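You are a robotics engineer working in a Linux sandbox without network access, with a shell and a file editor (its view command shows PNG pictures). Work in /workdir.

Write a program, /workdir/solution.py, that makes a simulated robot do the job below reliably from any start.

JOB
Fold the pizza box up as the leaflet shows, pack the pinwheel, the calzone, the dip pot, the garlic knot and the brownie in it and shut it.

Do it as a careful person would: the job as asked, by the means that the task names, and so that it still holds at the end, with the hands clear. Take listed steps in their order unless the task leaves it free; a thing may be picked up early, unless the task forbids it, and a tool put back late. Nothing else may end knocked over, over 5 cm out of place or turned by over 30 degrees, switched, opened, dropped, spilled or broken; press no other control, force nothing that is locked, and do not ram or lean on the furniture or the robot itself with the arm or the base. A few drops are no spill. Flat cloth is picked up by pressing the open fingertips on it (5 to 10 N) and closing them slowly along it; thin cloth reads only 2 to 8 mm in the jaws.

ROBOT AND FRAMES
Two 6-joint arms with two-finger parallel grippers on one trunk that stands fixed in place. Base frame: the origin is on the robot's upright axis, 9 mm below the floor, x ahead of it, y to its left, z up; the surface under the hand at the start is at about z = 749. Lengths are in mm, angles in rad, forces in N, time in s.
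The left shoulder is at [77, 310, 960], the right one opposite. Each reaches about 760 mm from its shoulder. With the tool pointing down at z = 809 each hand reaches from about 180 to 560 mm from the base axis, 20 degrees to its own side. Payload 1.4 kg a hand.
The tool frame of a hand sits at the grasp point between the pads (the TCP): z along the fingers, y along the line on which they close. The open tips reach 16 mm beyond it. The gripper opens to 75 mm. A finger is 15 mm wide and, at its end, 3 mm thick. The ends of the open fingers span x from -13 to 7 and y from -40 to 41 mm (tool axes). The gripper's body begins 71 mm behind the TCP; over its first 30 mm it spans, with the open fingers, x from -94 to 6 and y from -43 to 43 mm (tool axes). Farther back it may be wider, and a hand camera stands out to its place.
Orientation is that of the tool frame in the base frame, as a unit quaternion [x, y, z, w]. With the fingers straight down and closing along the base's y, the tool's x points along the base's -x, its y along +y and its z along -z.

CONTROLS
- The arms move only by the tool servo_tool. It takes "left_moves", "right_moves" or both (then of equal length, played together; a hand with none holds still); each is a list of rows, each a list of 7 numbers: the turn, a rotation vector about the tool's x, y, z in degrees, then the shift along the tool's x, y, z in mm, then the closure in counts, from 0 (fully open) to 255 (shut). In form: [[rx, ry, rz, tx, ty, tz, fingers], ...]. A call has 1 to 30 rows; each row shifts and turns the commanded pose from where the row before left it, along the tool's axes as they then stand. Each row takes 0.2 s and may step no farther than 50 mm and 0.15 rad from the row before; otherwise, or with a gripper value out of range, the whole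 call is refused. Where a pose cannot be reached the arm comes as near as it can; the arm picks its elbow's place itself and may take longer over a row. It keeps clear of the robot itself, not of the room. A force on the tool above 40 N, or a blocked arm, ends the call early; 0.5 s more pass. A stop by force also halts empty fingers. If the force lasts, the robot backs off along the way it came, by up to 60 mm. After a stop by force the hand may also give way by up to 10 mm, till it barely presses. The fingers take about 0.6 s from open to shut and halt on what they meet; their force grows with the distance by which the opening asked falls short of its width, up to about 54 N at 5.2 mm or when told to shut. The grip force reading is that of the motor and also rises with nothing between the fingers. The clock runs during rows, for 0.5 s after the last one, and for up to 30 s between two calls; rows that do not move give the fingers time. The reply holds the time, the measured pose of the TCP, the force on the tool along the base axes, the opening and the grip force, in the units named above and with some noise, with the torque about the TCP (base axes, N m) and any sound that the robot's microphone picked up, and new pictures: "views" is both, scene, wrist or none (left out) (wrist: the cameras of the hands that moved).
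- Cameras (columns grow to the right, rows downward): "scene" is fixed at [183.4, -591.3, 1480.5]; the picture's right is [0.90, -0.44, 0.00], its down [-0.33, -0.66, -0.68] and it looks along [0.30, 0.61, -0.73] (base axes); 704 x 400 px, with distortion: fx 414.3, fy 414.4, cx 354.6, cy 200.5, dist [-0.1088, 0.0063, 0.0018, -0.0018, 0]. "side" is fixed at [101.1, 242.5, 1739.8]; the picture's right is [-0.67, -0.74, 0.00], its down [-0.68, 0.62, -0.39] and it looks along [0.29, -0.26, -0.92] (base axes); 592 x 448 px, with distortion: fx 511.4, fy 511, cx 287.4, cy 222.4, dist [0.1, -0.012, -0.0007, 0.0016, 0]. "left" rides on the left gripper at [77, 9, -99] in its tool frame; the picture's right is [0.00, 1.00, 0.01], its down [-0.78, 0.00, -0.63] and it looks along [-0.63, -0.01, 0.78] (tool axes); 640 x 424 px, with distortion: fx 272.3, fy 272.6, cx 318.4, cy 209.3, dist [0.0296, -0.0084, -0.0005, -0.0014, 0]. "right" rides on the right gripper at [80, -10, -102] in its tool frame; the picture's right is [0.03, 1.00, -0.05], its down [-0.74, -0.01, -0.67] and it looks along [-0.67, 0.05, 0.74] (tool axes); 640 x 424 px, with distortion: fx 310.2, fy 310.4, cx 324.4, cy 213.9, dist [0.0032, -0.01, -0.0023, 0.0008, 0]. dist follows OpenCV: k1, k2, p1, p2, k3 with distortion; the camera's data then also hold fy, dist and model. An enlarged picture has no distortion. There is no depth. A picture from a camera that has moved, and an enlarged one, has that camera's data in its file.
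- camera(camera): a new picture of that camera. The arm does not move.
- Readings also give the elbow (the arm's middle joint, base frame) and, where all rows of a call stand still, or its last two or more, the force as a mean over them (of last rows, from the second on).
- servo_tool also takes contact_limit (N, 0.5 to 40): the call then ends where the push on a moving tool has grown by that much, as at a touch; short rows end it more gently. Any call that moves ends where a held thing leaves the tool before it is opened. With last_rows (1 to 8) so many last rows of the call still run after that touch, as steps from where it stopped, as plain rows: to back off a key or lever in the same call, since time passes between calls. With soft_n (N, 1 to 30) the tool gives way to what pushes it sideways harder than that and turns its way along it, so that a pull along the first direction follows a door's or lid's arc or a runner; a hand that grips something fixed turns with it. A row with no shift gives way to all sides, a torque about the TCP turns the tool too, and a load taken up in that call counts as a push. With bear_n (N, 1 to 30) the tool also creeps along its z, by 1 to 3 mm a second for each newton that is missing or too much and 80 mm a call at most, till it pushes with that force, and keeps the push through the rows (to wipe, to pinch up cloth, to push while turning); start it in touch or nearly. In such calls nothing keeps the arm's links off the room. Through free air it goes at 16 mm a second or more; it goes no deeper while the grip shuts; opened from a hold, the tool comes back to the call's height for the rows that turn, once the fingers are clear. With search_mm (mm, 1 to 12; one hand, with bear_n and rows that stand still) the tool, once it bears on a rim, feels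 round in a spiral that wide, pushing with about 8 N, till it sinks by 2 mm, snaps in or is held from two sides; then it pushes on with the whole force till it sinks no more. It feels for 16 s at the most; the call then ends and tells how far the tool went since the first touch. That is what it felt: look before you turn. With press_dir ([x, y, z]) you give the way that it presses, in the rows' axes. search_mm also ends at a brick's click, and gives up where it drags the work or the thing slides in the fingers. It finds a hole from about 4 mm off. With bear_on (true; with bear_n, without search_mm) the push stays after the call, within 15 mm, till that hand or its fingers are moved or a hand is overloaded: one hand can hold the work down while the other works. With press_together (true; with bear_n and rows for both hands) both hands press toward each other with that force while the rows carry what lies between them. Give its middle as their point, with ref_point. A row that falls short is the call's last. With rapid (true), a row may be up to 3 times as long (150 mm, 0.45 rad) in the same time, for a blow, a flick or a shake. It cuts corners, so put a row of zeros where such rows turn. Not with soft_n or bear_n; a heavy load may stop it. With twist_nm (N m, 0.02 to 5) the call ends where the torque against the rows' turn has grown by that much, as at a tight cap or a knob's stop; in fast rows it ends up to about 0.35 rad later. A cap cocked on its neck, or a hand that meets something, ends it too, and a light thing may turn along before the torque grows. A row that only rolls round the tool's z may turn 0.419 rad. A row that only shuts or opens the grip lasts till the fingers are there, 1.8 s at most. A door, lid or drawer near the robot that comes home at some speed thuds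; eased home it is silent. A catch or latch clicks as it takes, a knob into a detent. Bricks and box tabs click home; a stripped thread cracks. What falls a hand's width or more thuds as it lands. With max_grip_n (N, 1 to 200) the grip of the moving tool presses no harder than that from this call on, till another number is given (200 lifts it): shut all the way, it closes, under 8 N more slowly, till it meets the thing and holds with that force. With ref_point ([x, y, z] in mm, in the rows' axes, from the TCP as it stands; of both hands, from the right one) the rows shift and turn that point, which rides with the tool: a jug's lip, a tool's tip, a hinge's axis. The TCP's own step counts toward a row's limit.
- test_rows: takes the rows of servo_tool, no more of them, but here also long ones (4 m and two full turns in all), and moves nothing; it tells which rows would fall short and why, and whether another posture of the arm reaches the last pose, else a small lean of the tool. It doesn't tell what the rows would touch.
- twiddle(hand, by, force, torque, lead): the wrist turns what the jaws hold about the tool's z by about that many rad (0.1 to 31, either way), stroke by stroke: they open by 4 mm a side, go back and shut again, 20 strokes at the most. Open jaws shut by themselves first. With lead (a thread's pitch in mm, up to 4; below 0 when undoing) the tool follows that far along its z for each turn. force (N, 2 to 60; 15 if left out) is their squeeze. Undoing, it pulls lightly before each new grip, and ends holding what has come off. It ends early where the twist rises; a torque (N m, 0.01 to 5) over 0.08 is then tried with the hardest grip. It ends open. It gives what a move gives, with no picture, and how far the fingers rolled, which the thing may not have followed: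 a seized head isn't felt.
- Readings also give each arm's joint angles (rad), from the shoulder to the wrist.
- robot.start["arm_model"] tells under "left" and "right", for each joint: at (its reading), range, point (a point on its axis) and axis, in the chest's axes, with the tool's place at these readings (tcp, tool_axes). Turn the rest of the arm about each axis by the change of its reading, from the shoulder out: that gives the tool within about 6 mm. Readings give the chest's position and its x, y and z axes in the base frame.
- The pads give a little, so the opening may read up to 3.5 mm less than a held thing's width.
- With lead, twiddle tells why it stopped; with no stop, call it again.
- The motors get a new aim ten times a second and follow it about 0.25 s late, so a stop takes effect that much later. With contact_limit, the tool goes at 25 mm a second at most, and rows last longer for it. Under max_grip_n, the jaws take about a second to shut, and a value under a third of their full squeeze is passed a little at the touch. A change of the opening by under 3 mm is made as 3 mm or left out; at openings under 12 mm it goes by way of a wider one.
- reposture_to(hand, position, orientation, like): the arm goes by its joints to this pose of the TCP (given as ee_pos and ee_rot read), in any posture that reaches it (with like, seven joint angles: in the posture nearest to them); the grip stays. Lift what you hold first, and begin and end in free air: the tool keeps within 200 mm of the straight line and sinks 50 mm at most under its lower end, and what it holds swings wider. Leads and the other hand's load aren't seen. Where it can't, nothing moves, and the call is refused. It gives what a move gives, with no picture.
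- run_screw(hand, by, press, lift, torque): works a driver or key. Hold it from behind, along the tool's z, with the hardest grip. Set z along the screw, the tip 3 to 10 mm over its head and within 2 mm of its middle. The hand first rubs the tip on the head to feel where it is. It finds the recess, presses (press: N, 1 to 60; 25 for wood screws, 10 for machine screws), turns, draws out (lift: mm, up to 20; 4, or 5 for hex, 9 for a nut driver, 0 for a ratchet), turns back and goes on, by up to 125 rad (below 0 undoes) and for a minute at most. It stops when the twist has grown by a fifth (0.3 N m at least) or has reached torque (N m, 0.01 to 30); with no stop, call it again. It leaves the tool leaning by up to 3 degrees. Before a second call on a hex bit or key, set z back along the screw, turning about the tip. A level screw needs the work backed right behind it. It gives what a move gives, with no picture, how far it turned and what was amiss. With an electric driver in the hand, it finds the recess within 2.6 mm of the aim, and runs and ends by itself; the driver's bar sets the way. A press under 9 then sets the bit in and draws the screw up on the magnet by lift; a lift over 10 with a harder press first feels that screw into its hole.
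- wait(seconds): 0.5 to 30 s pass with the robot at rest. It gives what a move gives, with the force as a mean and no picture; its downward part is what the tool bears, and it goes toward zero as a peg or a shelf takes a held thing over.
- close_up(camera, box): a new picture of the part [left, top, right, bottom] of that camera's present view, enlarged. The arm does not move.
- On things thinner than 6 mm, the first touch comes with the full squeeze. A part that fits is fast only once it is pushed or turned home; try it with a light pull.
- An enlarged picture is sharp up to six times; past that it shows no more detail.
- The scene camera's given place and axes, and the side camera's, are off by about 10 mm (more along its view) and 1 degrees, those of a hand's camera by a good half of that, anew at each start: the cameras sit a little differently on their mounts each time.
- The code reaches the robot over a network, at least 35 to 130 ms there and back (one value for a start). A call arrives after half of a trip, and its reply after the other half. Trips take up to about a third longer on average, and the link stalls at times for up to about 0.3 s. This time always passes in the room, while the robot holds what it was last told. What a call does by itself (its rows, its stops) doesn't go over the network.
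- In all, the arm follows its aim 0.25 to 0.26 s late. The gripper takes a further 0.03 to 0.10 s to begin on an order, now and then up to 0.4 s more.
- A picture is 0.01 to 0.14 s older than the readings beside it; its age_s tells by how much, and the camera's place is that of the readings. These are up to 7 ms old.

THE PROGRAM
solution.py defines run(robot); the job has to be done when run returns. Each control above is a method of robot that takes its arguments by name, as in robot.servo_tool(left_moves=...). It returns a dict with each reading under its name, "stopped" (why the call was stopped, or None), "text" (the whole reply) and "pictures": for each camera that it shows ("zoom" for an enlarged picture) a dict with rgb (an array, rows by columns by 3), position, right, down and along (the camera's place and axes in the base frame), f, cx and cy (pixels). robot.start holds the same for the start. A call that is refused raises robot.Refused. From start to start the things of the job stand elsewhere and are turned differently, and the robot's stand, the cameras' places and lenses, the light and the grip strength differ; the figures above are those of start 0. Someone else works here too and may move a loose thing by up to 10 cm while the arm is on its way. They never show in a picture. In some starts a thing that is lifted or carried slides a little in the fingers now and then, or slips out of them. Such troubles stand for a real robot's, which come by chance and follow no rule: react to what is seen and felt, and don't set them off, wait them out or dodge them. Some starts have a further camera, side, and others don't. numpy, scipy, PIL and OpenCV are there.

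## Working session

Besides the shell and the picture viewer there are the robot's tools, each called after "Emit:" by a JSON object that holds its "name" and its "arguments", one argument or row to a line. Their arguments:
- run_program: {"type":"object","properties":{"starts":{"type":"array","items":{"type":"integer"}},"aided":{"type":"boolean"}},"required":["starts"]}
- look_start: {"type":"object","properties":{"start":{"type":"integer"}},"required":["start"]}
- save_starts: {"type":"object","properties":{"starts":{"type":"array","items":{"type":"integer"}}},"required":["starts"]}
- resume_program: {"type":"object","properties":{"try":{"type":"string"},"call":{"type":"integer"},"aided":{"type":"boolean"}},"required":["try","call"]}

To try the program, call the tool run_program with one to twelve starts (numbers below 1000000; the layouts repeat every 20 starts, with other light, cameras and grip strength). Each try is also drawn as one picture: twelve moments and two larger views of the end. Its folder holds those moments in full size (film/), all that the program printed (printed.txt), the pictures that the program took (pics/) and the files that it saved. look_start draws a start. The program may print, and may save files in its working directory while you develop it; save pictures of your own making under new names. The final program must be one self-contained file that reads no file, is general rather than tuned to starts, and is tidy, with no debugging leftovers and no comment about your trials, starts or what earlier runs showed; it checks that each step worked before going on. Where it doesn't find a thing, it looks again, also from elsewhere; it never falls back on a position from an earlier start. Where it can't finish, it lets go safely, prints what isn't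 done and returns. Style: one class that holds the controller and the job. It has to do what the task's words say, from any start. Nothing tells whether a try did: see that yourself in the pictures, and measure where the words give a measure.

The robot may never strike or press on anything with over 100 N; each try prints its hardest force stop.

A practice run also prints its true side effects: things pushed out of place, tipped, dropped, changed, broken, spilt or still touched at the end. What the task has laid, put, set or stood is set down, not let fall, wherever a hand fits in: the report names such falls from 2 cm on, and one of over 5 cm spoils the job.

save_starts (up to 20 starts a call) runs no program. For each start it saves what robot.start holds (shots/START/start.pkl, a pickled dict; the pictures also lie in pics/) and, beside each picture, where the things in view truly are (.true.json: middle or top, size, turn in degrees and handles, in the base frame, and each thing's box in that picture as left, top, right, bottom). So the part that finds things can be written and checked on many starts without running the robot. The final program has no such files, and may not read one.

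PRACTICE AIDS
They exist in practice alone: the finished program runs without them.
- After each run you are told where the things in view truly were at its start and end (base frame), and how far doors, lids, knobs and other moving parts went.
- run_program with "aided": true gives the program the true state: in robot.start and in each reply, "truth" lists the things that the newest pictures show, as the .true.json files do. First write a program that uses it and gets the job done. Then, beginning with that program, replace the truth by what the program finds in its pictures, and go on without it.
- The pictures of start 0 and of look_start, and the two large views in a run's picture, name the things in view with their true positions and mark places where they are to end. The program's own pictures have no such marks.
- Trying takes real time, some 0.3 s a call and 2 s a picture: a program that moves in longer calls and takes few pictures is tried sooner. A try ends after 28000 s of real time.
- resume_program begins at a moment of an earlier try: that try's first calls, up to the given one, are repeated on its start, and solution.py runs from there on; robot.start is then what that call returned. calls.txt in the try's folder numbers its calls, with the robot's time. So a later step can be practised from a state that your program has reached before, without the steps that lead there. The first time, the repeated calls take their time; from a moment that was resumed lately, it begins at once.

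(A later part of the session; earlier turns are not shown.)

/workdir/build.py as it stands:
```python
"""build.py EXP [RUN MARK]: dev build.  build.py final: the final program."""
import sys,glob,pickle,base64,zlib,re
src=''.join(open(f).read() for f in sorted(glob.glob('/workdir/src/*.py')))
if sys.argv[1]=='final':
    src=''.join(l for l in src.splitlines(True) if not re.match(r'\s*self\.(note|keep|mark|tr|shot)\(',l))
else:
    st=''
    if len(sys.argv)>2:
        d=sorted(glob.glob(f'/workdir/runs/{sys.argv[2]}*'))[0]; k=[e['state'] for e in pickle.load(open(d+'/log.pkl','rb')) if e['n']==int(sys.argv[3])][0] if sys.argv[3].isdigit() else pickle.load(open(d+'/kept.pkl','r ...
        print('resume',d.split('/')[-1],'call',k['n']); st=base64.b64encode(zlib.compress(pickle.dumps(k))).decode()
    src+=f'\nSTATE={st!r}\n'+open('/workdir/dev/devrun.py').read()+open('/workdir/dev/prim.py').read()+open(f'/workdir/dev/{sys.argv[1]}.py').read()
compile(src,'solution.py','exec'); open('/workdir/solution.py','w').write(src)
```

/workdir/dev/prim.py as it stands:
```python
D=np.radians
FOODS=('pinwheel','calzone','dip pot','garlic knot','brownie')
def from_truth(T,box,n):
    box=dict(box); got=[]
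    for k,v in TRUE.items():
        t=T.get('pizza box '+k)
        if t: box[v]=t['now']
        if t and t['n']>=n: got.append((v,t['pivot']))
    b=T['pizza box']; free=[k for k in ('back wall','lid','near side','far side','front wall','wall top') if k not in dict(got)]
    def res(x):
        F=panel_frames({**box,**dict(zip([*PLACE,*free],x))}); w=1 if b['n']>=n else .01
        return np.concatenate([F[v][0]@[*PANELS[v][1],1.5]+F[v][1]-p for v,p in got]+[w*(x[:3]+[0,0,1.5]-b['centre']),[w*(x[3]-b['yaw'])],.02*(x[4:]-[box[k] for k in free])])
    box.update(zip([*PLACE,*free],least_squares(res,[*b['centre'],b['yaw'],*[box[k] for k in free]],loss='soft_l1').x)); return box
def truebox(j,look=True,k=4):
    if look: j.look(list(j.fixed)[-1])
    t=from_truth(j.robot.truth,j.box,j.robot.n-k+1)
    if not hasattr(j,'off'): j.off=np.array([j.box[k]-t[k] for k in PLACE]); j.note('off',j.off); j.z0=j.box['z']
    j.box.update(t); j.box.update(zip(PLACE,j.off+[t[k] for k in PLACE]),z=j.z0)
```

```bash
cd /workdir && cat src/b_routines.py src/c_motion.py
```

```text
# Routines: lists of acts in the box frame. They are first checked for room, then performed.

def stop(point, axes, contact=TIP, force=NONE, torque=NONE):
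    """The fingertip's pose and load when the tool's point contact is at point and exerts a force."""
    offset = axes @ (np.asarray(contact) - TIP)
    return point - offset, axes, np.asarray(force, float), torque + np.cross(offset, force) / 1000


def act(hand, opening, *stops, step=12, rest=0, squeeze=200, firm=0):
    """A hand goes through stops; with firm, it aims up to that much farther to get to each."""
    return {"hand": hand, "opening": opening, "stops": stops, "step": step, "rest": rest,
            "squeeze": squeeze, "firm": firm}


def openers(routine):
    """For each hand in a routine its first act, cut down to the first stop."""
    return {part["hand"]: {**part, "stops": part["stops"][:1]} for part in reversed(routine)}


def arc(degrees):
    """The direction that rises from the box's front over the top to its back."""
    return rx(-degrees) @ -ALONG


def leaning(degrees):
    """Jaws along the box, the hand leaning toward its front."""
    return rx(degrees) @ facing(180)


def outward(hand, pitch=0.0):
    """Jaws across the box, the camera toward the hand's own end of it."""
    return facing(180 - 90 * SIDE[hand], pitch)


def pressed(hand, y, force, work):
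    """Do work while the open fingertips of a hand pin the card to the table."""
    def tips(z, load=0.0):
        return stop((0, y, z), outward(hand, -35), (7, 0, 16), -load * UP)

    return [act(hand, OPEN, tips(90), tips(8), tips(3), tips(3, 3), tips(3, force / 2), tips(3, force), step=15),
            *work, act(hand, OPEN, tips(3, force / 2), tips(3), tips(10), tips(90), step=20)]


def gripping(hand, point, axes):
    """Take hold of an upright wall from above."""
    return [act(hand, 56, stop(point + 75 * UP, axes), stop(point, axes), step=15, rest=1),
            act(hand, SHUT, rest=4)]


def releasing(hand, point, axes):
    return [act(hand, SHUT, stop(point, axes, force=3 * UP), rest=1),
            act(hand, 40, stop(point, axes), stop(point, axes), stop(point + 75 * UP, axes), step=20)]


def pinch_side(hand, name, box):
    """Start a flat side: one finger pins the base while the other presses on the side's edge and lifts it.

    The pad has little hold on an edge that lies on the table, so a first small pinch makes room for a second.
    """
    out = np.sign(PANELS[name][1][0])
    jaw, axis, y = np.sign(outward(hand)[0, 1] * out), -out * ALONG, 80 * SIDE[hand]

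    def outer(z, load=0.0):
        return stop((157 * out, y, z), ry(4 * out) @ outward(hand), (1.5, 37.5 * jaw, 16), -load * UP)

    def inner(roll, load, moment=0.0, z=3.0):
        return stop((79.3 * out, y, z), ry(-roll * out) @ outward(hand), (1.5, (-33.5 if roll > 0 else -37.5) * jaw, 16),
                    -load * (UP + 0.15 * out * ACROSS), moment * axis)

    def pinch(top, opening):
        lift = (inner(roll, 20 - roll / 15, min(0.1, roll / 200)) for roll in np.arange(2.5, top + 1, 4.5))
        return [act(hand, OPEN, outer(70), outer(5), outer(0, 1), rest=1),
                act(hand, OPEN, *(inner(-2.3, load, -0.3 - load / 140) for load in (5, 9, 15, 20)), step=3, rest=1),
                act(hand, opening, rest=4, squeeze=20), act(hand, opening, *lift, squeeze=20),
                act(hand, opening, inner(top, 10), inner(top, 4), inner(top, 0), inner(top, 0, z=9), squeeze=3),
                act(hand, OPEN, inner(top / 2, 0, z=45), outer(70))]

    return pressed(OTHER[hand], -92 * SIDE[hand], 18, pinch(25, 42) * int(box[name] < 6) + pinch(43, 28))


def fold_side(hand, name, box, top):
    """Bend a started side over to the angle top, from where it springs back to upright."""
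    out, now = np.sign(PANELS[name][1][0]), min(box[name], 75)
    hinge, aside = np.array([96.5 * out, 55 * SIDE[hand], 1.5]), out * ACROSS
    contact = (7, 37.5 * np.sign(outward(hand)[0, 1] * out), 16)

    def pad(angle, push=0.0, away=NONE):
        spoke, normal = rz(90 * out) @ arc(angle), rz(90 * out) @ arc(angle + 90)
        roll = ry(out * np.interp(angle, [50, 90], [10, 0]))
        point = 50.8 * spoke - roll @ UP * np.interp(angle, [20, 30, 90], [15, 20, 13]) if angle < 90 else 38 * spoke
        force = push * unit(normal - UP * np.clip(angle / 8 - 17, 0, 1))
        return stop(hinge + point - 1.5 * normal + away, roll @ outward(hand, -25), contact, force)

    return pressed(OTHER[hand], -72 * SIDE[hand], 21, [
        act(hand, OPEN, pad(now, away=14 * aside + 60 * UP), pad(now, away=14 * aside), pad(now, away=-4 * aside)),
        act(hand, OPEN, *(pad(a, np.clip((a - box[name]) / 12, 0, 3.5), -4 * aside * (a < 60))
                          for a in np.arange(135, now + 3, -10)[::-1]), step=6, firm=30),
        act(hand, OPEN, pad(138, 5), pad(141, 7), pad(144, 10), *[pad(top, 14)] * 8, step=5, firm=35),
        act(hand, OPEN, pad(135, 4), *(pad(a) for a in (120, 100, 80, 65)), pad(65, away=60 * UP), step=15)])


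def fold_ear(name, box, top):
    """Sweep an ear round its upright crease with the shut fingers while the other hand holds its side."""
    out, end = np.sign(PANELS[name][1])
    hand = "left" if end > 0 else "right"
    hold, axes = np.array([98 * out, -62 * end, 28]), outward(OTHER[hand], -33)

    def finger(angle, push=0.0, z=28.0):
        turn = rz((angle - 19) * out * end)
        return stop([96.5 * out, 98.2 * end, z] + turn @ (42 * end * ALONG), outward(hand, -26),
                    force=rz(angle * out * end) @ (-push * out * ACROSS))

    start = box[name] - 16
    return [*gripping(OTHER[hand], hold, axes), act(OTHER[hand], SHUT, stop(hold, axes, force=-15 * UP)),
            act(hand, SHUT, finger(start, z=95), finger(start), step=15),
            act(hand, SHUT, *(finger(a, min(2, (a - start - 16) / 10)) for a in np.linspace(start + 20, top, 9)),
                *[finger(top, 2)] * 7, step=10, firm=25),
            act(hand, SHUT, *(finger(a) for a in np.linspace(top, 75, 5)), finger(75, z=95), step=16),
            *releasing(OTHER[hand], hold, axes)]


def side_grip(wall):
    """Where and how the left hand holds the far (1) or the near (-1) side."""
    return np.array([97.0 * wall, 30, 28]), outward("left", -20)


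def raise_front(wall):
    """Lift the box by a side to get a finger under the front wall, and bend that up."""
    (hold, axes), foot = side_grip(wall), np.array([20.0 * wall, -101.5, 1.5])

    def under(point, push=NONE):
        return stop(foot + point, leaning(35), (1.5, -37.5, 15), push)

    return [*gripping("left", hold, axes),
            act("right", OPEN, under((0, -123, 90)), under((0, -123, -0.5)), step=15),
            act("left", SHUT, stop(hold + 28 * UP, axes), step=8, rest=1),
            act("right", OPEN, under((0, -92, -0.5)), under(92 * arc(15)), step=8),
            act("left", SHUT, stop(hold, axes), stop(hold, axes, force=-15 * UP), step=8),
            act("right", OPEN, *(under(90 * arc(a), 1.5 * arc(a + 90)) for a in (30, 45, 60, 75, 88, 96)), step=10, rest=8),
            act("right", OPEN, *(under(90 * arc(a)) for a in (75, 60, 45)), under((0, -150, 70)), step=18),
            *releasing("left", hold, axes)]


def roll_front(wall, box):
    """Push the raised front wall upright and roll its top over the ears, so that it ends between the jaws.

    A top that is curled already is taken astride: one finger pushes the wall while the other presses the top down.
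    """
    (hold, axes), back = side_grip(wall), (1.5, 39, 16)

    def behind(angle, push=0.0, away=NONE):
        point = [0, -105.5, -16.5] + 106.3 * arc(angle) + away
        return stop(point, leaning(np.interp(angle, [40, 70], [24, 10])), back, push * arc(angle + 90))

    def over(hinge, radius, angle, push):
        point = np.array([0, hinge, 52.6]) + radius * arc(angle) - 3 * arc(angle + 90)
        return stop(point, leaning(min(10, (255 - angle) / 3)), back, push * arc(angle + 90))

    def astride(angle, push=0.0, away=NONE):
        point = [0, -103, 1.5] + 43 * arc(angle) + away
        return stop(point, leaning(np.interp(angle, [50, 70, 90], [38, 30, 10])), (1.5, -20, 16), push * arc(angle + 90))

    now = np.clip(box["front wall"], 33, 80)
    if box["wall top"] + box["inner wall"] < 70:
        work = [act("right", OPEN, behind(now, away=[0, -20, 40]), behind(now, away=[0, -20, 0]),
                    *(behind(a, 1.5 * (a > now + 10)) for a in np.linspace(now, 90, 5)), step=10),
                act("right", OPEN, *(over(-101.5, 39, a, 3.5) for a in (120, 150, 180, 200, 220)),
                    *(over(-94.6, 34, a, 4) for a in (225, 240, 255)), step=8, firm=2),
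                act("right", OPEN, stop((0, -112, 14), leaning(0), force=-2 * UP), step=8, rest=1)]
    else:
        work = [act("right", 40, astride(now, away=[0, -16, 50]), astride(now, away=[0, -16, 0]), step=10),
                act("right", 40, *(astride(a, 2 * (a > now)) for a in np.linspace(now, 90, 5)),
                    *(stop((0, y, z), leaning(0), force=-3 * UP) for y, z in ((-84, 40), (-86, 30), (-89, 22), (-92, 15))),
                    step=8, firm=8)]
    return [*gripping("left", hold, axes), act("left", SHUT, stop(hold, axes, force=-15 * UP)),
            *work, *releasing("left", hold, axes)]


FRONT_GRIP = np.array([0.0, -98.0, 22.0])


def held(work):
    """Do work while the right hand holds the box by its front wall."""
    return [*gripping("right", FRONT_GRIP, leaning(0)),
            act("right", SHUT, stop(FRONT_GRIP, leaning(0), force=-8 * UP, torque=-0.1 * ACROSS)),
            *work, *releasing("right", FRONT_GRIP, leaning(0))]


def on_lid(wall, lid, along, outside=0.0, x=0.0):
    """A point on the lid, so far from its crease, at these angles of the back wall and the lid."""
    return [x, 101.5, 1.5] + 51.1 * arc(180 - wall) + along * arc(180 - wall - lid) + outside * arc(270 - wall - lid)


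def raise_lid(box, x):
    """Tip the box to get a finger under the lid, then swing the back wall and the lid up."""
    def pad(point, opening=OPEN):
        return stop(point, leaning(-35), (1.5, opening / 2, 15))

    def swung(angles, opening):
        return [pad(on_lid(min(a, 90), max(a - 90, 0), 205, x=x), opening) for a in angles]

    if box["back wall"] + box["lid"] < 8:
        work = [act("left", OPEN, pad((x, 405, 80)), pad((x, 405, 4)), step=15),
                act("right", SHUT, stop(FRONT_GRIP + 10 * UP, leaning(9), torque=0.1 * ACROSS), step=5, rest=1),
                act("left", OPEN, pad((x, 364, 4)), *swung([10], OPEN), step=10),
                act("right", SHUT, stop(FRONT_GRIP, leaning(0), force=-10 * UP, torque=-0.12 * ACROSS), step=5)]
    else:
        work = [act("left", OPEN, pad((x, 470, 80)), pad((x, 470, 8)), pad((x, 364, 8)), step=15)]
    return held([*work, act("left", OPEN, *swung([25, 40, 55], OPEN), step=20),
                 act("left", 40, *swung([70, 90, 105, 118], 40), step=20, rest=20),
                 act("left", 40, *swung([105, 90, 70, 55], 40), pad(on_lid(48, 0, 290, x=x), 40), step=25)])


def fold_lid_edge(name, box, top, tilt):
    """Grip a wing or the flap of the raised lid and turn it round its crease."""
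    out = np.sign(PANELS[name][1][0])
    point = np.array([120 * out, 305, 1.5] if out else [0, 362, 1.5])
    fingers = rz(-tilt * (out or -1)) @ -ALONG
    edge = np.cross(fingers, UP) * (out or 1)
    axes = np.stack([edge, np.cross(fingers, edge), fingers], 1)

    def jaws(angle, back=0.0, moment=0.0):
        wall = box["back wall"] if out else np.interp(angle, [0, top], [box["back wall"], 20])
        turn, shift = panel_frames({**box, **dict.fromkeys(PLACE, 0.0), name: angle, "back wall": wall})[name]
        return stop(turn @ (point - back * fingers) + shift, turn @ axes, torque=moment * turn @ [*PANELS[name][2], 0])

    now, end = box[name], 0.57 * top
    return [act("left", OPEN, jaws(now, 80), jaws(now), step=15, rest=1), act("left", SHUT, rest=4),
            act("left", SHUT, *(jaws(a, 0, min(0.15, (a - now) / 130)) for a in np.linspace(now, top, 14)), rest=20),
            act("left", SHUT, *(jaws(a) for a in np.linspace(top, end, 6))),
            act("left", 45, jaws(end), jaws(end), jaws(end, 80), step=15)]


def shut_lid(box):
    """Swing the lid over; one finger pushes its flap in behind the front wall, the other presses it home."""
    def tip(point, lean, push=0.0, jaw=0.0, press=0.0):
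        return stop(point, leaning(lean), (1.5, 17.5 * jaw, 15), push * ALONG - press * UP)

    def on_flap(gap, outside=3.0):
        bend = gap - box["flap"]
        return tip(on_lid(90, 90 - gap, 192.9) + 27 * arc(bend) + outside * arc(90 + bend), 40, jaw=-1)

    wall, lid = box["back wall"], box["lid"]
    behind = [tip(on_lid(wall, lid, 290, 50, 60) + 40 * UP, -60), tip(on_lid(wall, lid, 260, 50, 60), -65),
              tip(on_lid(wall, lid, 170, 45, 50), -65)]
    rise = [tip(on_lid(a, lid, 190 - a * 2 / 3, 3, max(80 - a * 4 / 3, 0)), np.clip(a + lid - 132, -65, -45))
            for a in np.linspace(wall - 7, 90, 5)]
    tuck = [tip((0, y, z), 40, push, -1) for y, z, push in (
        (-101, 84, 2), (-97, 78, 3.5), (-94, 72, 4.5), (-89, 70, 5), (-85, 70, 5), (-82, 69, 5), (-82, 62, 5), (-83, 55, 4.5))]
    home = [tip((0, y, z), lean, push, 1, press) for y, z, lean, push, press in (
        (-59, 75, 28, 2, 0), (-62, 70, 15, 0, 1), (-63, 61, 4, 0, 2), (-63, 52, -3, 0, 3), (-63, 52, -3, 0, 5))]
    return [act("right", 35, tip((0, -135, 110), 20, jaw=1), tip((0, -120, 40), 35, jaw=1), tip((0, -105, 40), 35, jaw=1)),
            act("left", SHUT, *(behind if wall + lid < 75 else behind[2:]), *rise, step=18),
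            act("left", SHUT, *(tip(on_lid(90, a, 130, 3), -45, -1) for a in np.linspace(lid + 8, 68, 7))),
            act("right", 35, tip((0, -150, 60), 35, jaw=1), tip((0, -150, 165), 40, jaw=1), on_flap(26, 15), step=15),
            act("right", 35, on_flap(26), on_flap(17), step=6),
            act("left", SHUT, tip((0, 20, 130), -45), tip((0, 125, 80), -10), tip((0, 120, 38), -10),
                tip((0, 106, 38), -10), step=15),
            act("right", 35, *tuck, *home, *home[-1:] * 4, step=6, firm=12),
            act("right", 35, tip((0, -63, 58), 0, jaw=1), tip((0, -90, 130), 10, jaw=1), step=15),
            act("left", SHUT, tip((0, 130, 40), -10), tip((0, 200, 110), -20), step=20)]


def reaching(hand):
    """Reach into the four corners of the box."""
    return [act(hand, OPEN, *(stop((x, y, 8), facing(180 - 35 * SIDE[hand], -30)) for x in (-20, 50) for y in (-45, 45)))]


def sliding(x, force=0.0):
    """Set the shut fingertips of both hands on the card."""
    return [act(hand, SHUT, *(stop((x, y, z), facing(180 - turn * SIDE[hand], -12), force=-load * UP)
                              for z, load in ((90, 0), (8, 0), (4, 0), (4, force / 2), (4, force))), step=15)
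            for hand, y, turn in (("left", 190, 45), ("right", -50, 70))]


class Trouble(Exception):
< truncated lines 279-287 >
...ading = robot.start
        self.heard = ""
        self.opening = {hand: OPEN for hand in SIDE}
        self.command = {hand: chain(hand, self.joints(hand))[:2] for hand in SIDE}
        self.errors = {hand: unpack_errors(np.zeros(ERROR_COUNT)) for hand in SIDE}
        self.friction = {hand: FRICTION.copy() for hand in SIDE}
        self.bias = {hand: np.zeros(6) for hand in SIDE}
        self.fixed, self.mount = {}, {}
        for name, picture in robot.start["pictures"].items():
            view = self.as_view(name, picture)
            if name in SIDE:
                tip, axes = self.command[name]
                self.mount[name] = (axes.T @ (view["position"] - tip), axes.T @ view["axes"])
            else:
                self.fixed[name] = view
        self.box = dict.fromkeys([*PANELS, *PLACE], 0.0)
        self.blocks = {"plate": PLATE, "trunk": TRUNK}
        self.table_edge = None
        self.reserved, self.guesses = [], ()
        self.white = {name: np.full(3, 215.0) for name in robot.start["pictures"]}
        self.food = {}
        self.random = np.random.default_rng(0)

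    # ------------------------------------------------------------------ moving

    def joints(self, hand):
        """The motors' angles, sharpened by the finer reading of the tool's place."""
        j, s = self.reading[hand + "_joint angles"], -SIDE[hand]
        q = np.array([s * j[0], j[1], j[3], j[4], s * (j[5] - np.pi / 2), s * j[6]])
        axes = chain(hand, q)[1]
        fine = inverse(hand, self.reading[hand + "_ee_pos"] + axes @ TIP, axes)
        return fine if np.max(np.abs(fine - q)) < 0.02 else q

    def width(self, hand):
        return self.reading[hand + "_gripper_width"]

    def lag(self, hand):
        """How far each motor is from its command."""
        return self.joints(hand) - inverse(hand, *self.command[hand])

    def pose(self, hand):
        """The true place of the fingertip and the true axes of the tool."""
        lag = np.clip(self.lag(hand) / (0.5 * FRICTION), -1, 1)
        flex = GEAR_FLEX * (self.lag(hand) - np.clip(self.lag(hand), -FRICTION, FRICTION))
        return true_pose(hand, self.joints(hand) + flex, self.errors[hand], lag)

    def motor_angles(self, hand, tip, axes):
        """What the motors read when the fingertip truly has this pose."""
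        lean = turned(self.errors[hand]["lean"])
        q = inverse(hand, (tip - shoulder(hand)) @ lean + shoulder(hand), lean.T @ axes)
        return q - reading_error(hand, q, self.errors[hand])

    def rows(self, poses):
        """The rows of one call that lead the hands from their commands through poses of the fingertips."""
        moves = {hand + "_moves": [] for hand in poses}
        for hand, way in poses.items():
            closure = int(round(255 * (1 - self.opening[hand] / OPEN)))
            for (p0, r0), (p1, r1) in zip([self.command[hand], *way], way[:ROWS]):
                row = [*np.degrees(turn_of(r0.T @ r1)), *(r0.T @ (p1 - r1 @ TIP - p0) + TIP)]
                moves[hand + "_moves"].append([*map(float, row), closure])
        return moves

    def reachable(self, poses):
        """Commanded poses in steps that rows can take, drawn back a little where the robot would meet itself."""
        for _ in range(5):
            poses = {hand: between(self.command[hand], way, 46, 0.145) for hand, way in poses.items()}
            count = max(map(len, poses.values()))
            poses = {hand: way + way[-1:] * (count - len(way)) for hand, way in poses.items()}
            verdict = self.robot.test_rows(**self.rows(poses))["text"]
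            shorts = re.findall(r"(\w+) hand would fall short: row ([\d, ]+)\(row \d+: (.*?);", verdict)
            if not shorts:
                return poses
            self.note("SHORT", verdict[:110], np.int32(np.degrees(inverse(shorts[0][0], *poses[shorts[0][0]][int(shorts[0][1].split(",")[0]) - 1]))))
            for hand, numbers, reason in shorts:
                away = 4 * (SIDE[hand] * ALONG if "other arm" in reason else ACROSS)
                for number in numbers.split(","):
                    tip, axes = poses[hand][int(number) - 1]
                    poses[hand][int(number) - 1] = (tip + away, axes)
        raise Trouble(reason)

    def play(self, tracks, squeeze=200):
        """Send lists of commanded joint angles, one entry a row, to one or both arms."""
        reach = LOWER - [0, 0, 0.12, 0, 0, 0]
        poses = {hand: [chain(hand, np.clip(q, reach, UPPER))[:2] for q in tracks[hand]] for hand in tracks}
        while any(poses.values()):
            poses, done = self.reachable(poses), ROWS
            self.reading = self.robot.servo_tool(**self.rows(poses), max_grip_n=squeeze)
            self.command.update({hand: way[:done][-1] for hand, way in poses.items()})
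            self.heard += "".join(re.findall(r"heard:.*", self.reading["text"]))
            stopped = self.reading["stopped"] or "".join(re.findall(r".*out of reach", self.reading["text"]))
            if stopped:
                self.command = {hand: chain(hand, self.joints(hand))[:2] for hand in SIDE}
                if "left the tool" not in stopped:
                    raise Trouble(stopped)
                done = int(re.search(r"\d+", stopped + " 1")[0])
            poses = {hand: way[done:] for hand, way in poses.items()}

    def settle(self, hand):
        """Give a free arm its command outright, so that later rows count from a known pose."""
        tip, axes = self.command[hand]
        self.reading = self.robot.reposture_to(
            hand=hand, position=(tip - axes @ TIP).tolist(), orientation=Rotation.from_matrix(axes).as_quat().tolist(),
            like=[float(angle) for angle in self.reading[hand + "_joint angles"]])

    def lead(self, hand, q, way):
        """What a command needs beyond q for joints that move that way (-1 to 1) to get there."""
        friction = self.friction[hand].copy()
        friction[1] *= 0.3 + 0.075 * abs(gravity_torques(hand, q)[1])
        return friction * way + self.bias[hand]

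    def track(self, hand, stops, step, rest):
        """Commands that take the fingertip through stops: place, axes and perhaps force and torque."""
        q0, way, track = self.joints(hand), np.zeros(6), []
        for tip, axes, *load in between(self.pose(hand), stops, step, min(0.12, step / 100)):
            q = self.motor_angles(hand, tip, axes)
            way = np.clip(way + (q - q0) / np.radians(0.15), -1, 1)
            track.append(q + self.lead(hand, q, way) + overreach(hand, q, *load))
            q0 = q
        return track + (track[-1:] or [inverse(hand, *self.command[hand])]) * rest

    def move(self, hand, *stops, step=20, rest=0, squeeze=200):
        self.play({hand: self.track(hand, stops, step, rest)}, squeeze)

    def insist(self, hand, stops, step, most, squeeze=200, hold=None):
        """Push through stops one by one, aiming up to most farther where the hand falls behind.

        If the other hand holds the work at the stop hold, it resists being dragged, and the stops follow it.
        """
        other, extra, resist = OTHER[hand], NONE, NONE
        anchor = self.pose(other)[0]

        def drift():
            return (self.pose(other)[0] - anchor) * [1, 1, 0]

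        for tip, *rest in stops:
            tracks = {hand: self.track(hand, [(tip + drift() + extra, *rest)], step, 0)}
            if hold and np.linalg.norm(drift()) > 3:
                resist = capped(resist - 1.5 * drift(), 30)
                tracks[other] = self.track(other, [(hold[0] + resist, *hold[1:])], 44, 0)[-1:]
            self.play(tracks, squeeze)
            self.note("   insist", np.int32(np.round(np.r_[(tip + drift() - self.pose(hand)[0]) @ rz(self.box["yaw"]), np.linalg.norm(drift())])))
            if np.linalg.norm(drift()) > 30:
                raise Trouble("the box slides away")
            extra = capped(extra + 0.6 * (tip + drift() - self.pose(hand)[0]), most)

    def surroundings(self, hand, tips, axes, width, load=(), apart=()):
        """How far the arm is from itself, the robot's plate, the tray and the leaflet at these poses."""
        q = self.motor_angles(hand, tips, axes)
        balls = arm_balls(hand, tips, axes, width)
        lower, upper = balls[..., :-UPPER_ARM, :], balls[..., -UPPER_ARM:, :]
        gaps = [block_gaps(lower, block).min(-1) for name, block in self.blocks.items() if name not in apart]
        camera = np.linalg.norm(upper[..., :3] - (tips + axes @ (BODY_BALLS[-1, :3] - TIP))[..., None, :], axis=-1)
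        as_read = block_gaps(hand_balls(*chain(hand, q + overreach(hand, q, *load))[:2], width), PLATE)
        return np.min([*gaps, as_read.min(-1) - 2, camera.min(-1) - 66], 0)

    def room(self, hand, tips, axes, *more, **named):
        """As surroundings, and also from the limits of its joints."""
        q = self.motor_angles(hand, tips, axes)
        limits = np.minimum(150 * slack(q) - 7, 60 * (q[..., 2] - LOWER[2]))
        return np.minimum(self.surroundings(hand, tips, axes, *more, **named), limits)

    def clearance(self, hand, tips, axes, width, other=None):
        """As surroundings, and also from the table, the box and the other arm in its present or a given pose."""
        balls, shapes = arm_balls(hand, tips, axes, width), [panel_frames({**self.box, **guess}) for guess in [{}, *self.guesses]]
        others = arm_balls(OTHER[hand], *(other or self.pose(OTHER[hand]))[:2], self.opening[OTHER[hand]])
        gaps = [panel_gaps(balls, frames, name) for frames in shapes for name in PANELS
                if frames is shapes[0] or not np.allclose(frames[name][0], shapes[0][name][0])]
        gaps += [ball_gaps(balls, others), balls[..., 2] - balls[..., 3] - self.box["z"] - 25]
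        return np.minimum(np.min(gaps, (0, -1)), self.surroundings(hand, tips, axes, width))

    def free_way(self, hand, goal, other=None):
        """Poses that lead to goal along a straight line of the joints, bent round what is in the way."""
        start, width = self.pose(hand), max(self.opening[hand], self.width(hand))
        q0, q1 = inverse(hand, *start), inverse(hand, *goal[:2])
        count = int(max(np.linalg.norm(goal[0] - start[0]) / 28, np.max(np.abs(q1 - q0)) / 0.115)) + 3
        tips, turns, _, _ = chain(hand, np.linspace(q0, q1, count))
        tips[:, 2] = np.maximum(tips[:, 2], min(start[0][2], goal[0][2]))
        share = np.linspace(0, 1, count)[1:-1, None]
        arches = np.sin(np.pi * share) ** 0.6 * np.c_[1 - share, share]
        ends = self.clearance(hand, tips[[0, -1]], turns[[0, -1]], width, other)
        wanted = np.minimum(np.min(ends + 7 * count * np.c_[share, 1 - share] - 7, 1), 26)
        bulges = np.array([0, 40, 80, 140])[:, None, None] * np.array([UP, UP])
        for spread in (70, 90, 50, 90, 50, 30, 90, 50, 30, 20):
            q = self.motor_angles(hand, tips[1:-1] + arches @ bulges, turns[1:-1] + 0 * bulges[:, :1, None])
            q = inverse(hand, tips[1:-1] + arches @ bulges, turns[1:-1]) + np.clip(q, LOWER + 0.04, UPPER - 0.04) - q
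            ways = chain(hand, q)[:2]
            gaps = self.clearance(hand, *ways, width, other)
            lacks = np.maximum(wanted - gaps, 0)
            best = np.argmin(np.sum(lacks ** 2, 1) + np.linalg.norm(bulges, axis=(1, 2)) / 2)
            if lacks[best].max() < 7:
                break
            bulges = bulges[best] + self.random.normal(0, spread, (24, 2, 3)) * (np.arange(24) > 0)[:, None, None]
        if np.any((lacks[best] > 10) & (gaps[best] < 3)):
            raise Trouble(f"the {hand} arm has no free way")
        return [*zip(ways[0][best], ways[1][best]), goal[:2]]

    def swing(self, goals, rest=0, squeeze=200):
        """Take one or both hands to poses through free air; where their ways cross, one after the other."""
        def balls(hand, *poses):
            return np.concatenate([arm_balls(hand, *pose[:2], OPEN) for pose in poses])

        def go(ways):
            self.play({hand: self.track(hand, way, 44, rest) for hand, way in ways.items()}, squeeze)

        gaps = {hand: ball_gaps(balls(hand, goal), balls(OTHER[hand], self.pose(OTHER[hand]))).min()
                for hand, goal in goals.items()}
        order = sorted(goals, key=gaps.get, reverse=True)
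        if len(goals) > 1 and min(gaps.values()) > 25:
            ways = {hand: self.free_way(hand, goal, goals[OTHER[hand]]) for hand, goal in goals.items()}
            if ball_gaps(*(balls(hand, *way[::-2]) for hand, way in ways.items())).min() > 20:
                return go(ways)
        if gaps[order[0]] < 20:
            self.play({OTHER[order[0]]: self.track(OTHER[order[0]], self.free_way(OTHER[order[0]], self.parking(OTHER[order[0]])), 44, 0)})
        for hand in order:
            go({hand: self.free_way(hand, goals[hand])})

    def parking(self, hand):
        """A pose to the side in which the arm hides little of the table from the scene camera."""
        table = np.array([(x, y, 760.0) for x in range(200, 600, 40) for y in range(-350, 351, 50)])
        poses = [(np.array([x, y * SIDE[hand], 990.0]), facing(180 + turn * SIDE[hand]))
                 for x, y, turn in ((230, 520, 40), (130, 560, 60), (330, 500, 30), (400, 450, 20))]
        return min(poses, key=lambda pose: behind_balls(self.fixed["scene"]["position"], table,
                                                        arm_balls(hand, *pose, OPEN)).sum() // 8)

    def park(self, *hands):
        self.swing({hand: self.parking(hand) for hand in hands})

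    def at(self, x, y, z):
        """A point of the box frame in the base frame."""
        return self.along([x, y, z]) + [self.box["x"], self.box["y"], self.box["z"]]

    def along(self, vector):
        """A direction or axes of the box frame in the base frame."""
        return rz(self.box["yaw"]) @ np.asarray(vector, float)

    def local(self, point):
        """A point of the base frame in the box frame."""
        return (point - self.at(0, 0, 0)) @ rz(self.box["yaw"])

    def placed(self, stops):
        """Stops of the box frame in the base frame."""
        return [(self.at(*tip), *map(self.along, rest)) for tip, *rest in stops]

    def approach(self, routine):
        """Swing the hands to where they begin a routine."""
        firsts = openers(routine)
        self.opening.update({hand: part["opening"] for hand, part in firsts.items()})
        self.swing({hand: self.placed(part["stops"])[0] for hand, part in firsts.items()})

    def perform(self, routine):
        last = {}
        for part in routine:
            hand, stops = part["hand"], self.placed(part["stops"])
            self.opening[hand], last[hand] = part["opening"], stops[-1] if stops else last[hand]
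            if part["firm"]:
                self.insist(hand, stops, part["step"], part["firm"], hold=last.get(OTHER[hand]))
            else:
                self.move(hand, *stops, step=part["step"], rest=part["rest"], squeeze=part["squeeze"])
            self.tr(part)
```

```bash
cd /workdir && cat src/e_vision.py src/f_track.py src/f_tray.py; cat dev/x6.py dev/x7.py; cat last.sh
```

```text
    # ------------------------------------------------------------------ looking at the table

    def viewpoint(self, hand, points, distance, other):
        """A free pose on the hand's own side from which its camera sees points past the fingers."""
        count, uniform, middle = 3000, self.random.uniform, points.mean(0)
        axes = facing(uniform(0, 360, count), uniform(-35, 35, count)) @ rx(uniform(-30, 30, count))
        lens, aim = self.camera_pose(hand, NONE, axes, self.errors[hand])
        rays = apply(aim, unit(uniform([-0.4, -0.4, 1], [0.4, -0.1, 1], (count, 3))))
        tips = middle - lens - rays * distance * uniform(0.85, 1.15, (count, 1))
        seen = (points - (tips + lens)[:, None]) @ aim
        u, v = np.abs(seen[..., 0] / seen[..., 2]), seen[..., 1] / seen[..., 2]
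        shown = np.mean((u < 0.95) & (v > -0.62) & (v < np.where(u < 0.18, 0.3, np.where(u > 0.6, 0.05, -0.13))), 1)
        q = inverse(hand, tips, axes)
        scores = shown - 0.6 * rays[:, 2] - 0.05 * np.abs(q - self.joints(hand)).max(1)
        wrists = tips - axes @ (TCP + TIP)
        aside = np.minimum(tips[:, 1] * SIDE[hand], wrists[:, 1] * SIDE[hand]) - middle[1] * SIDE[hand]
        order = np.argsort(-scores + 9 * (slack(q) < 0.2) + 9 * (aside < 100))[:80]
        gaps = self.clearance(hand, tips[order], axes[order], OPEN, other)
        hiding = behind_balls(self.fixed["scene"]["position"], points, arm_balls(hand, tips[order], axes[order], OPEN))
        hidden = np.array([covered(eye, points, *mid_planes(self.box)).mean() for eye in (tips + lens)[order]])
        best = order[np.argmax(scores[order] - 0.5 * hiding.mean(1) - hidden + 0.1 * np.minimum(gaps, 28))]
        return tips[best], axes[best]

    def look_around(self, points, distance):
        """Pictures of points from the cameras of both hands and from the fixed ones."""
        self.opening = {hand: OPEN for hand in SIDE}
        for _ in range(6):
            with suppress(Trouble):
                right = self.viewpoint("right", points, distance, self.parking("left"))
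                self.swing({"right": right, "left": self.viewpoint("left", points, distance, right)}, rest=2)
                break
        return [self.look(hand) for hand in SIDE] + [self.look(name, points) for name in self.fixed]

    def in_sight(self, view, points):
        """The pixels of points, and which of them are in the picture and behind neither an arm nor the box."""
        pixels, inside = project(view, points)
        hidden = covered(view["position"], points.reshape(-1, 3), *mid_planes(self.box)).reshape(inside.shape)
        return pixels, inside & ~hidden & (pick(view["free"], pixels) > 0)

    def bare_table(self, view, grid):
        """For points on the table: from 0 where a view shows card or metal to 1 for wood, and a weight."""
        rgb = cv2.GaussianBlur(view["rgb"].astype(np.float32), (0, 0), 1.0)
        warmth = np.log((rgb[..., 0] + 25) / (rgb[..., 2] + 25))

        def typical(offset):
            pixels, seen = self.in_sight(view, folded(self.box, EDGE_POINTS + offset * EDGE_NORMALS))
            return np.median(sample(warmth, pixels[seen])) if seen.sum() > 30 else 0.0

        card = typical(-12)
        contrast = max(typical(12) - card, 0.001)
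        pixels, seen = self.in_sight(view, grid)
        return np.clip((sample(warmth, pixels) - card) / (0.8 * contrast), 0, 1), seen * contrast ** 2

    def map_table(self, views):
        """Find the tray, the leaflet that stands behind it, and the table's edge."""
        cell = 3.0
        grid = np.moveaxis(np.mgrid[300:900:cell, -600:600:cell, 0:1], 0, -1)[:, :, 0] + self.box["z"] * UP
        plans, weights = np.swapaxes([self.bare_table(view, grid + 3 * UP) for view in views], 0, 1)
        wood = (np.sum(plans * weights, 0) + 0.002) / (np.sum(weights, 0) + 0.003)
        frames, spots = panel_frames(self.box), np.dstack([grid, np.full(wood.shape, 3.0)])
        wood[np.min([panel_gaps(spots, frames, name) for name in PANELS], 0) < 0] = 1
        wood = cv2.GaussianBlur(np.float32(wood), (0, 0), 1.0)

        def step(points, normal):
            inner, outer = (sample(wood.T, (points + side * normal - grid[0, 0]) / cell) for side in (-5, 5))
            return np.mean(outer - inner, -1)

        best, rim = (-np.inf,), np.moveaxis(np.mgrid[-180:181:cell, -270:271:cell, 0:1], 0, -1)[:, :, 0]
        for yaw in np.arange(-36, 36.1, 1.0):
            out = np.max(np.abs(rim @ rz(yaw))[..., :2] - [46, 210], -1)
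            pattern = (out > 0) * (out < 15) * 1.0 - (out < 0) * (out > -18)
            _, score, _, (j, i) = cv2.minMaxLoc(cv2.filter2D(wood - 1, -1, np.float32(pattern)))
            best = max(best, (score, yaw, i, j))
        axes, middle, half = rz(best[1]), grid[best[2:]].copy(), np.array([46.0, 210.0, 30.0])
        for k, reach in ((1, 60), (0, 15)):
            line = np.linspace(-0.8, 0.8, 25)[:, None] * half[1 - k] * axes[:, 1 - k]
            sizes = half[k] + np.arange(-reach, reach + 1)
            low, high = (sizes[step(middle + line + sizes[:, None, None] * way, way).argmax()]
                         for way in (-axes[:, k], axes[:, k]))
            middle, half[k] = middle + (high - low) / 2 * axes[:, k], (high + low) / 2
        self.blocks.update({"tray": (middle, axes, half - [0, 0, 16]), "food": (middle, axes, half - [10, 10, 0])})
        self.table_edge = (axes[:, 0], np.min(folded(self.box) @ axes[:, 0]))
        line = np.linspace(-220, 220, 45)[:, None] * ALONG
        foot, turn = max(((middle + (half[0] + gap) * axes[:, 0], rz(best[1] + yaw))
                          for gap in range(8, 120, 3) for yaw in range(-20, 21)),
                         key=lambda edge: step(edge[0] + line @ edge[1].T, -edge[1][:, 0]))
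        self.blocks["leaflet"] = (foot + turn @ ry(14) @ [100, 0, 0], turn @ ry(14), np.array([100.0, 330.0, 380.0]))
        self.keep("wood", wood)
        self.note("tray", middle, best[1], half, "leaflet", (foot - middle) @ axes[:, 0] - half[0])

    def survey_table(self):
        """Learn how white card looks in each camera, and where the tray and the food are."""
        strip = np.array([self.at(x, y, 5) for x in (110, 230, 330) for y in range(-200, 401, 100)])
        views = [self.look(name) for name in self.fixed] + self.look_around(strip, 380)
        for view in views:
            pixels, seen = self.in_sight(view, folded(self.box, EDGE_POINTS - 12 * EDGE_NORMALS))
            if seen.sum() > 50:
                self.white[view["name"]] = np.median(pick(view["rgb"], pixels[seen]), 0)
        self.map_table(views[:-len(self.fixed)])
        self.search_food(views[len(self.fixed):])

    def confirm_box(self):
        """Check from where the hands are that the box still stands where it was seen."""
        views = [self.with_edges(self.look(name), self.at(0, 50, 0)) for name in (*SIDE, "scene")]
        shown, due = self.box_match(views, True, self.fit_place(views, True, self.box, 7.5, 1.5))
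        other = self.fit_place(views, True, self.fit_place(views, False, self.box, 42 if shown > 0.3 * due else 105, 7), 6, 1.5)
        self.note("  confirm", int(shown.item()), int(due.item()), int(self.box_match(views, True, other)[0].item()))
        if self.box_match(views, True, other)[0] > 1.2 * shown + 150:
            self.box = other
            raise Trouble("the box has been moved")

    def observe(self, *guesses):
        """Measure where the box stands and how far each panel is folded; look again if part of it does not show."""
        self.guesses, views, unclear = guesses or self.guesses, [], []
        for _ in range(3):
            points = np.concatenate([folded({**self.box, **guess})[::24] for guess in [{}, *self.guesses]])
            views += self.look_around(points, 450 if "base" in unclear else 370)
            unclear = self.track_box(views, 120 if "base" in unclear else 42)
            if not unclear:
                break
            self.note("  unclear", unclear)
        if "base" in unclear:
            raise Trouble("the box is not in view")
        self.guesses = ()
        return views

    # ------------------------------------------------------------------ tracking the box

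    @staticmethod
    def unhidden(view):
        """An image that is 1 where no arm is in the way."""
        mask = np.zeros(view["rgb"].shape[:2], np.float32)
        mask[3:-3, 3:-3] = 1
        for ball in view["arms"]:
            ray = ball[:3] - view["position"]
            if ray @ view["axes"][:, 2] > ball[3] + 20:
                rim = ball[:3] + ball[3] * unit(np.cross(ray, ring(1, 0) @ view["axes"].T))
                pixels, inside = project(view, rim)
                if inside.any():
                    cv2.fillConvexPoly(mask, np.int32(pixels), 0)
        return cv2.erode(mask, np.ones((5, 5)))

    def with_edges(self, view, place):
        """The view with maps of its edges, spread by 5 mm and by 1.3 mm at the distance of place."""
        scale = view["f"] / np.linalg.norm(place - view["position"])
        flutes = cv2.getStructuringElement(cv2.MORPH_ELLIPSE, (2 * int(2.3 * scale + 0.5) + 1,) * 2)
        light = cv2.morphologyEx(view["rgb"].min(2) + np.float32(30), cv2.MORPH_OPEN, flutes)
        light = cv2.GaussianBlur(light, (0, 0), max(0.9 * scale, 0.9))
        slope = np.dstack([cv2.Sobel(light, -1, 1 - k, k) for k in (0, 1)])
        slope -= cv2.GaussianBlur(slope, (0, 0), 4 * max(scale, 1))
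        mask = view["free"]
        strength = np.linalg.norm(slope, axis=2) / cv2.dilate(light, np.ones((7, 7))) * max(scale, 1)
        strength = np.clip(2 * strength - 0.4, 0, 1) * mask
        strength *= cv2.Canny(*cv2.split(np.int16(10 * slope)), 50, 50, L2gradient=True) > 0
        edges, on = np.zeros((*mask.shape, 4), np.float32), strength > 0
        edges[on] = harmonics(-slope[on]) * strength[on, None]
        return {**view, "edges": [np.dstack([cv2.GaussianBlur(edges, (0, 0), s) * np.float32(2.5 * s), mask])
                                  for s in (5 * scale, max(1.3 * scale, 1))]}

    @staticmethod
    def box_match(views, fine, box, panels=PANELS, shifts=NONE[None]):
        """For shapes of the box, each with shifts: how much of the panels' outline (mm) shows, and how much should."""
        turns, origins = mid_planes(box)
        angles = np.stack([np.broadcast_to(box[name], len(turns)) for name in PANELS], 1)
        every = 2 if fine or len(panels) < 2 else 4
        use = np.nonzero(np.isin(OUTLINES[2], [list(PANELS).index(name) for name in panels]))[0][::every]
        use = use[(OUTLINES[3][use] < 0) | (angles.max(0)[np.maximum(OUTLINES[2], OUTLINES[3])[use]] > 50)]
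        flat, normals, owners, beyond = (column[use] for column in OUTLINES)
        faces, outward = turns[..., 2][:, owners], apply(turns[:, owners], normals)
        points = apply(turns[:, owners], flat * [1, 1, 0]) + origins[:, owners] + outward * (beyond >= 0)[:, None]
        tangents = np.cross(faces, outward)
        bent = (angles[:, np.maximum(owners, beyond)] > 50) & (points[..., 2] > box["z"] + 9)
        shown, due = 0.0, 0.0
        for view in views:
            rays, hidden = unit(view["position"] - points), covered(view["position"], points, turns, origins)
            length = 3 * every * ~hidden * np.sqrt(1.001 - np.sum(tangents * rays, -1) ** 2)
            cut = (beyond < 0) & (np.sum(outward * rays, -1) > 0.2)
            for side in (1, -1):
                brinks, facing_eye = points + 1.5 * side * faces, side * np.sum(faces * rays, -1) > 0
                on_top = side * faces[..., 2] > 0.5
                weights = length * np.where(beyond < 0, facing_eye | cut & (brinks[..., 2] > box["z"] + 9), 0.6 * bent * facing_eye * (side < 0))
                along = project(view, brinks + side * tangents)[0] - project(view, brinks)[0]
                pattern = np.float32(harmonics(along[..., ::-1] * [-1, 1]))
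                pattern[..., :2] *= (cut | on_top)[..., None]
                found = pick(view["edges"][fine], project(view, brinks[:, None] + shifts[:, None])[0])
                shown += np.sum(np.minimum(np.einsum("hspk,hpk->hsp", found[..., :4], pattern) / 2, 1) * weights[:, None], -1)
                due += np.sum(found[..., 4] * (weights * (0.4 + 0.6 * (cut | on_top)))[:, None], -1)
        return shown, due

    def fit_place(self, views, fine, box, reach, step):
        """The box shifted by up to reach, and turned, to where it matches best."""
        shifts, yaws = lattice(reach, step), box["yaw"] + np.arange(-reach, reach + 0.01, step) / 3.5
        scores = np.concatenate([self.box_match(views, fine, {**box, "yaw": some}, PANELS, shifts)[0]
                                 for some in np.array_split(yaws, 1 + len(yaws) * len(shifts) // 2000)])
        turn, best = np.unravel_index(scores.argmax(), scores.shape)
        return {**box, "x": box["x"] + shifts[best, 0], "y": box["y"] + shifts[best, 1], "yaw": yaws[turn]}

    def fit_folds(self, views, fine, box, choices):
        """The box with those of the choices of angles, for a panel and perhaps its child, that match best."""
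        possible = np.all([angles > (-50 if "ear" in name else -2 if PANELS[name][0] == "base" else -14)
                           for name, angles in choices.items()], 0)
        choices = {name: np.r_[box[name], angles[possible]] for name, angles in choices.items()}
        shown, due = self.box_match(views, fine, {**box, **choices}, family(next(iter(choices))))
        change = sum(np.abs(angles - box[name]) for name, angles in choices.items())
        best = np.argmax((shown - 0.2 * due)[:, 0] - np.minimum(change / 2, 15))
        return {**box, **{name: angles[best] for name, angles in choices.items()}}

    def aligned(self, view, box):
        """A hand's view with its camera shifted a little, so that the box matches best."""
        shifts = lattice(3.5 * (view["name"] in SIDE), 0.7) @ view["axes"].T
        shown = self.box_match([view], True, box, PANELS, shifts)[0][0]
        return {**view, "position": view["position"] - shifts[np.argmax(shown - 5 * np.sum(shifts ** 2, 1))]}

    def fit_box(self, views, box, reach):
        """The place and shape near those of box that match the views best, and how much outline shows and should."""
        box = self.fit_place(views, False, box, reach, 6)
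        box = self.fit_place(views, True, box, 6, 1.5)
        free = [name for name in family("base")[1:] if not (name in LOCKED and locked(box))]
        for size in (2.0, 1.0, 0.5):
            steps, sharp = size * np.arange(-6, 7), [self.aligned(view, box) for view in views]
            for name in free if box["lid"] < 70 else ("back wall", "lid"):
                child = {"back wall": "lid", "front wall": "wall top"}.get(name)
                if size > 1:
                    box = self.fit_folds(sharp, not child and name != "lid", box, {name: np.arange(-50, 120, 2.0)})
                if child:
                    swing, kink = np.array(list(product(steps / 3, steps[::2]))).T
                    box = self.fit_folds(sharp, True, box, {name: box[name] + swing + kink, child: box[child] - 1.4 * kink})
                else:
                    box = self.fit_folds(sharp, True, box, {name: box[name] + steps})
            box = self.fit_place(sharp + [view for view in views if view["name"] in self.fixed], True, box, 1.5 * size, size / 2)
        return box, *(length.item() for length in self.box_match(sharp, True, box))

    def track_box(self, views, reach):
        """Set the box to the best fit that its guessed shapes lead to; tell what of it does not show as it should."""
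        views = [self.with_edges(view, self.at(0, 50, 20)) for view in views]
        fits = [self.fit_box(views, {**self.box, **guess}, reach) for guess in [{}, *self.guesses]]
        box, shown, due = max(fits, key=lambda fit: fit[1] - 0.3 * fit[2])
        self.note("  fits", [(int(fit[1] - 0.3 * fit[2]), int(100 * fit[1] / (fit[2] + 1))) for fit in fits])
        if shown < 0.3 * due + 200:
            return ["base"]
        changed = [name for name in PANELS if abs(box[name] - self.box[name]) > 12 or any(name in guess for guess in self.guesses)]
        self.box, matches = box, {name: self.box_match(views, True, box, family(name)) for name in changed}
        return [name for name, (shown, due) in matches.items()
                if shown < 0.2 * due + 40 and not (name in LOCKED and locked(box) or box["lid"] > 70 and name != "lid")]

    # ------------------------------------------------------------------ finding the food

    def with_colours(self, view):
        """The view with, for each piece, an image of how like it the colour is and one in which it stands out."""
        logs = np.log(cv2.GaussianBlur(np.float32(view["rgb"] / self.white[view["name"]]), (0, 0), 0.6) + np.float32(0.08))
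        colour = logs @ np.float32([[1, 1, 0], [0, -1, 1], [0, 0, -1]])
        cues = {name: (np.exp(-np.sum(((colour - np.float32(usual)) / np.float32(spread)) ** 2, -1) / 2), colour @ np.float32(way))
                for name, (usual, spread, way) in COLOURS.items()}
        lines = cv2.morphologyEx(colour, cv2.MORPH_BLACKHAT, np.ones((9, 9)))
        ink = np.clip(np.minimum(12 * lines[..., 0], 40 * lines[..., 1]) - 0.6, 0, 1) * (colour[..., 1] < 0.03)
        paper = cv2.morphologyEx(cues["dip pot"][0], cv2.MORPH_CLOSE, np.ones((9, 9)))
        cues["dip pot"] = (paper * np.minimum(5 * cv2.GaussianBlur(ink * paper, (0, 0), 5), 1), cues["dip pot"][1])
        return {**view, "cues": cues}

    def food_spots(self, views):
        """For each piece the few places on the table where a patch of its colour and size shows."""
        cell = 4.0
        grid = np.moveaxis(np.mgrid[170:760:cell, -600:600:cell, 0:1], 0, -1)[:, :, 0] + (self.box["z"] + 3.5) * UP
        sights = [self.in_sight(view, grid + 17 * UP) for view in views]
        spots = {}
        for name in FOOD:
            plan = sum(pick(view["cues"][name][0], pixels) * seen for view, (pixels, seen) in zip(views, sights))
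            plan = plan / (sum(seen for _, seen in sights) + 0.7)
            patch = cv2.GaussianBlur(plan, (0, 0), 10 / cell)
            patch -= cv2.morphologyEx(patch, cv2.MORPH_OPEN, cv2.getStructuringElement(cv2.MORPH_ELLIPSE, (17, 17)))
            patch *= patch == cv2.dilate(patch, np.ones((11, 11)))
            spots[name] = grid.reshape(-1, 3)[np.argsort(-patch.ravel())[:12]]
        return spots

    def fit_piece(self, views, name, piece):
        """The place, turn and size near those of piece that match the views best; how well (0 to 1); how much shows."""
        period = {"calzone": 360, "brownie": 90}.get(name, 0)
        crown = np.r_[ring(5, 19)[::2], ring(13, 17)]
        others = np.reshape([food_balls(other, known) for other, known in self.food.items()
                             if other != name and np.linalg.norm(known[:2] - piece[:2]) > 27], (-1, 4))

        def weights(view, points):
            hidden = behind_balls(view["position"], points.reshape(-1, 3), others).reshape(points.shape[:-1])
            steepness = np.clip(unit(view["position"] - piece[:3])[2] * 2.5 - 0.8, 0, 1)
            return (self.in_sight(view, points)[1] & ~hidden).all(0) * steepness / points.shape[1]

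        sights = [(view, weights(view, food_borders(name, piece, view["position"])), tops)
                  for view in views if (tops := weights(view, piece[:3] + crown[None])).any()]
        amount = sum(tops.sum() for _, _, tops in sights)

        def match(piece, shifts):
            colour, contrast = np.zeros((2, len(shifts)))
            for view, pairs, tops in sights:
                like, stark = view["cues"][name]
                colour += pick(like, project(view, piece[:3] + crown + shifts[:, None])[0]) @ tops
                within, without = pick(stark, project(view, food_borders(name, piece, view["position"])[:, None] + shifts[:, None])[0])
                contrast += np.tanh(3 * (within - without)) @ pairs
            contrast /= sum(pairs.sum() for _, pairs, _ in sights) + 0.1
            scores = np.maximum(contrast, 0) * np.sqrt(colour / (amount + 0.01)) - 2 * (piece[4] - 1) ** 2
            return scores.max(), piece + [*shifts[scores.argmax()], 0, 0]

        for shifts, turns, sizes in ((lattice(12, 3), np.arange(0, max(period, 1), 15), [0]),
                                     (lattice(3, 1), np.arange(-9, 10, 3) if period else [0], [0]),
                                     (lattice(1.5, 0.75), [0], [-0.06, -0.03, 0, 0.03, 0.06])):
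            score, piece = max((match(piece + [0, 0, 0, *change], shifts) for change in product(turns, sizes)),
                               key=lambda fit: fit[0])
        return piece, score, amount

    def search_food(self, views):
        """Find the pieces of food; one whose last place does not show is taken to be still there."""
        views = [self.with_colours(view) for view in views]
        options = {}
        for name, spots in self.food_spots(views).items():
            last = self.food.get(name)
            options[name] = [(0.2, None)]
            if last is not None:
                piece, score, amount = self.fit_piece(views, name, last)
                options[name].append(((score * amount + 0.12) / (amount + 0.3) + 0.05, piece if score * amount > 0.25 else last))
                spots = spots[np.linalg.norm(spots - last[:3], axis=1) > 10]
            for spot in spots:
                piece, score, amount = self.fit_piece(views, name, np.r_[spot, 0, 1])
                options[name].append((score * amount / (amount + 0.3), piece))

        def merit(choice):
            places = np.array([piece[:2] for _, piece in choice if piece is not None]).reshape(-1, 2)
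            return sum(score for score, _ in choice) - np.sum(cdist(places, places) < 27) + len(places)

        best = max(product(*(sorted(some, key=lambda option: -option[0])[:4] for some in options.values())), key=merit)
        self.food = {name: piece for name, (_, piece) in zip(options, best) if piece is not None}
        self.keep("options", options)
def experiment(j): j.blocks["trunk"]=TRUNK; j.observe(CURLED); j.lock_front()
def experiment(j): j.run()
#!/bin/bash
# last.sh [run]: notes of a run (default newest)
d=$(ls -d /workdir/runs/$1/ 2>/dev/null | grep start || ls -d /workdir/runs/$1*/ | sort | tail -1); echo $d; cat $d/notes.txt | python3 -c "
import sys,re
o=''
for l in sys.stdin:
    m=re.search(r'insist \[(.*)\]',l)
    if m: o+=' '+','.join(m[1].split()) if ${I:-0} else ''
    else: print(re.sub(r' \d+s\]',']',l.rstrip()).replace(' w75.0 g0','').replace('r[0 0 0] ','')[:${W:-150}],o); o=''
"
```

```bash
cd /workdir && python3 build.py x6 059_start12 797
```

```text
resume 059_start12 call 797
```

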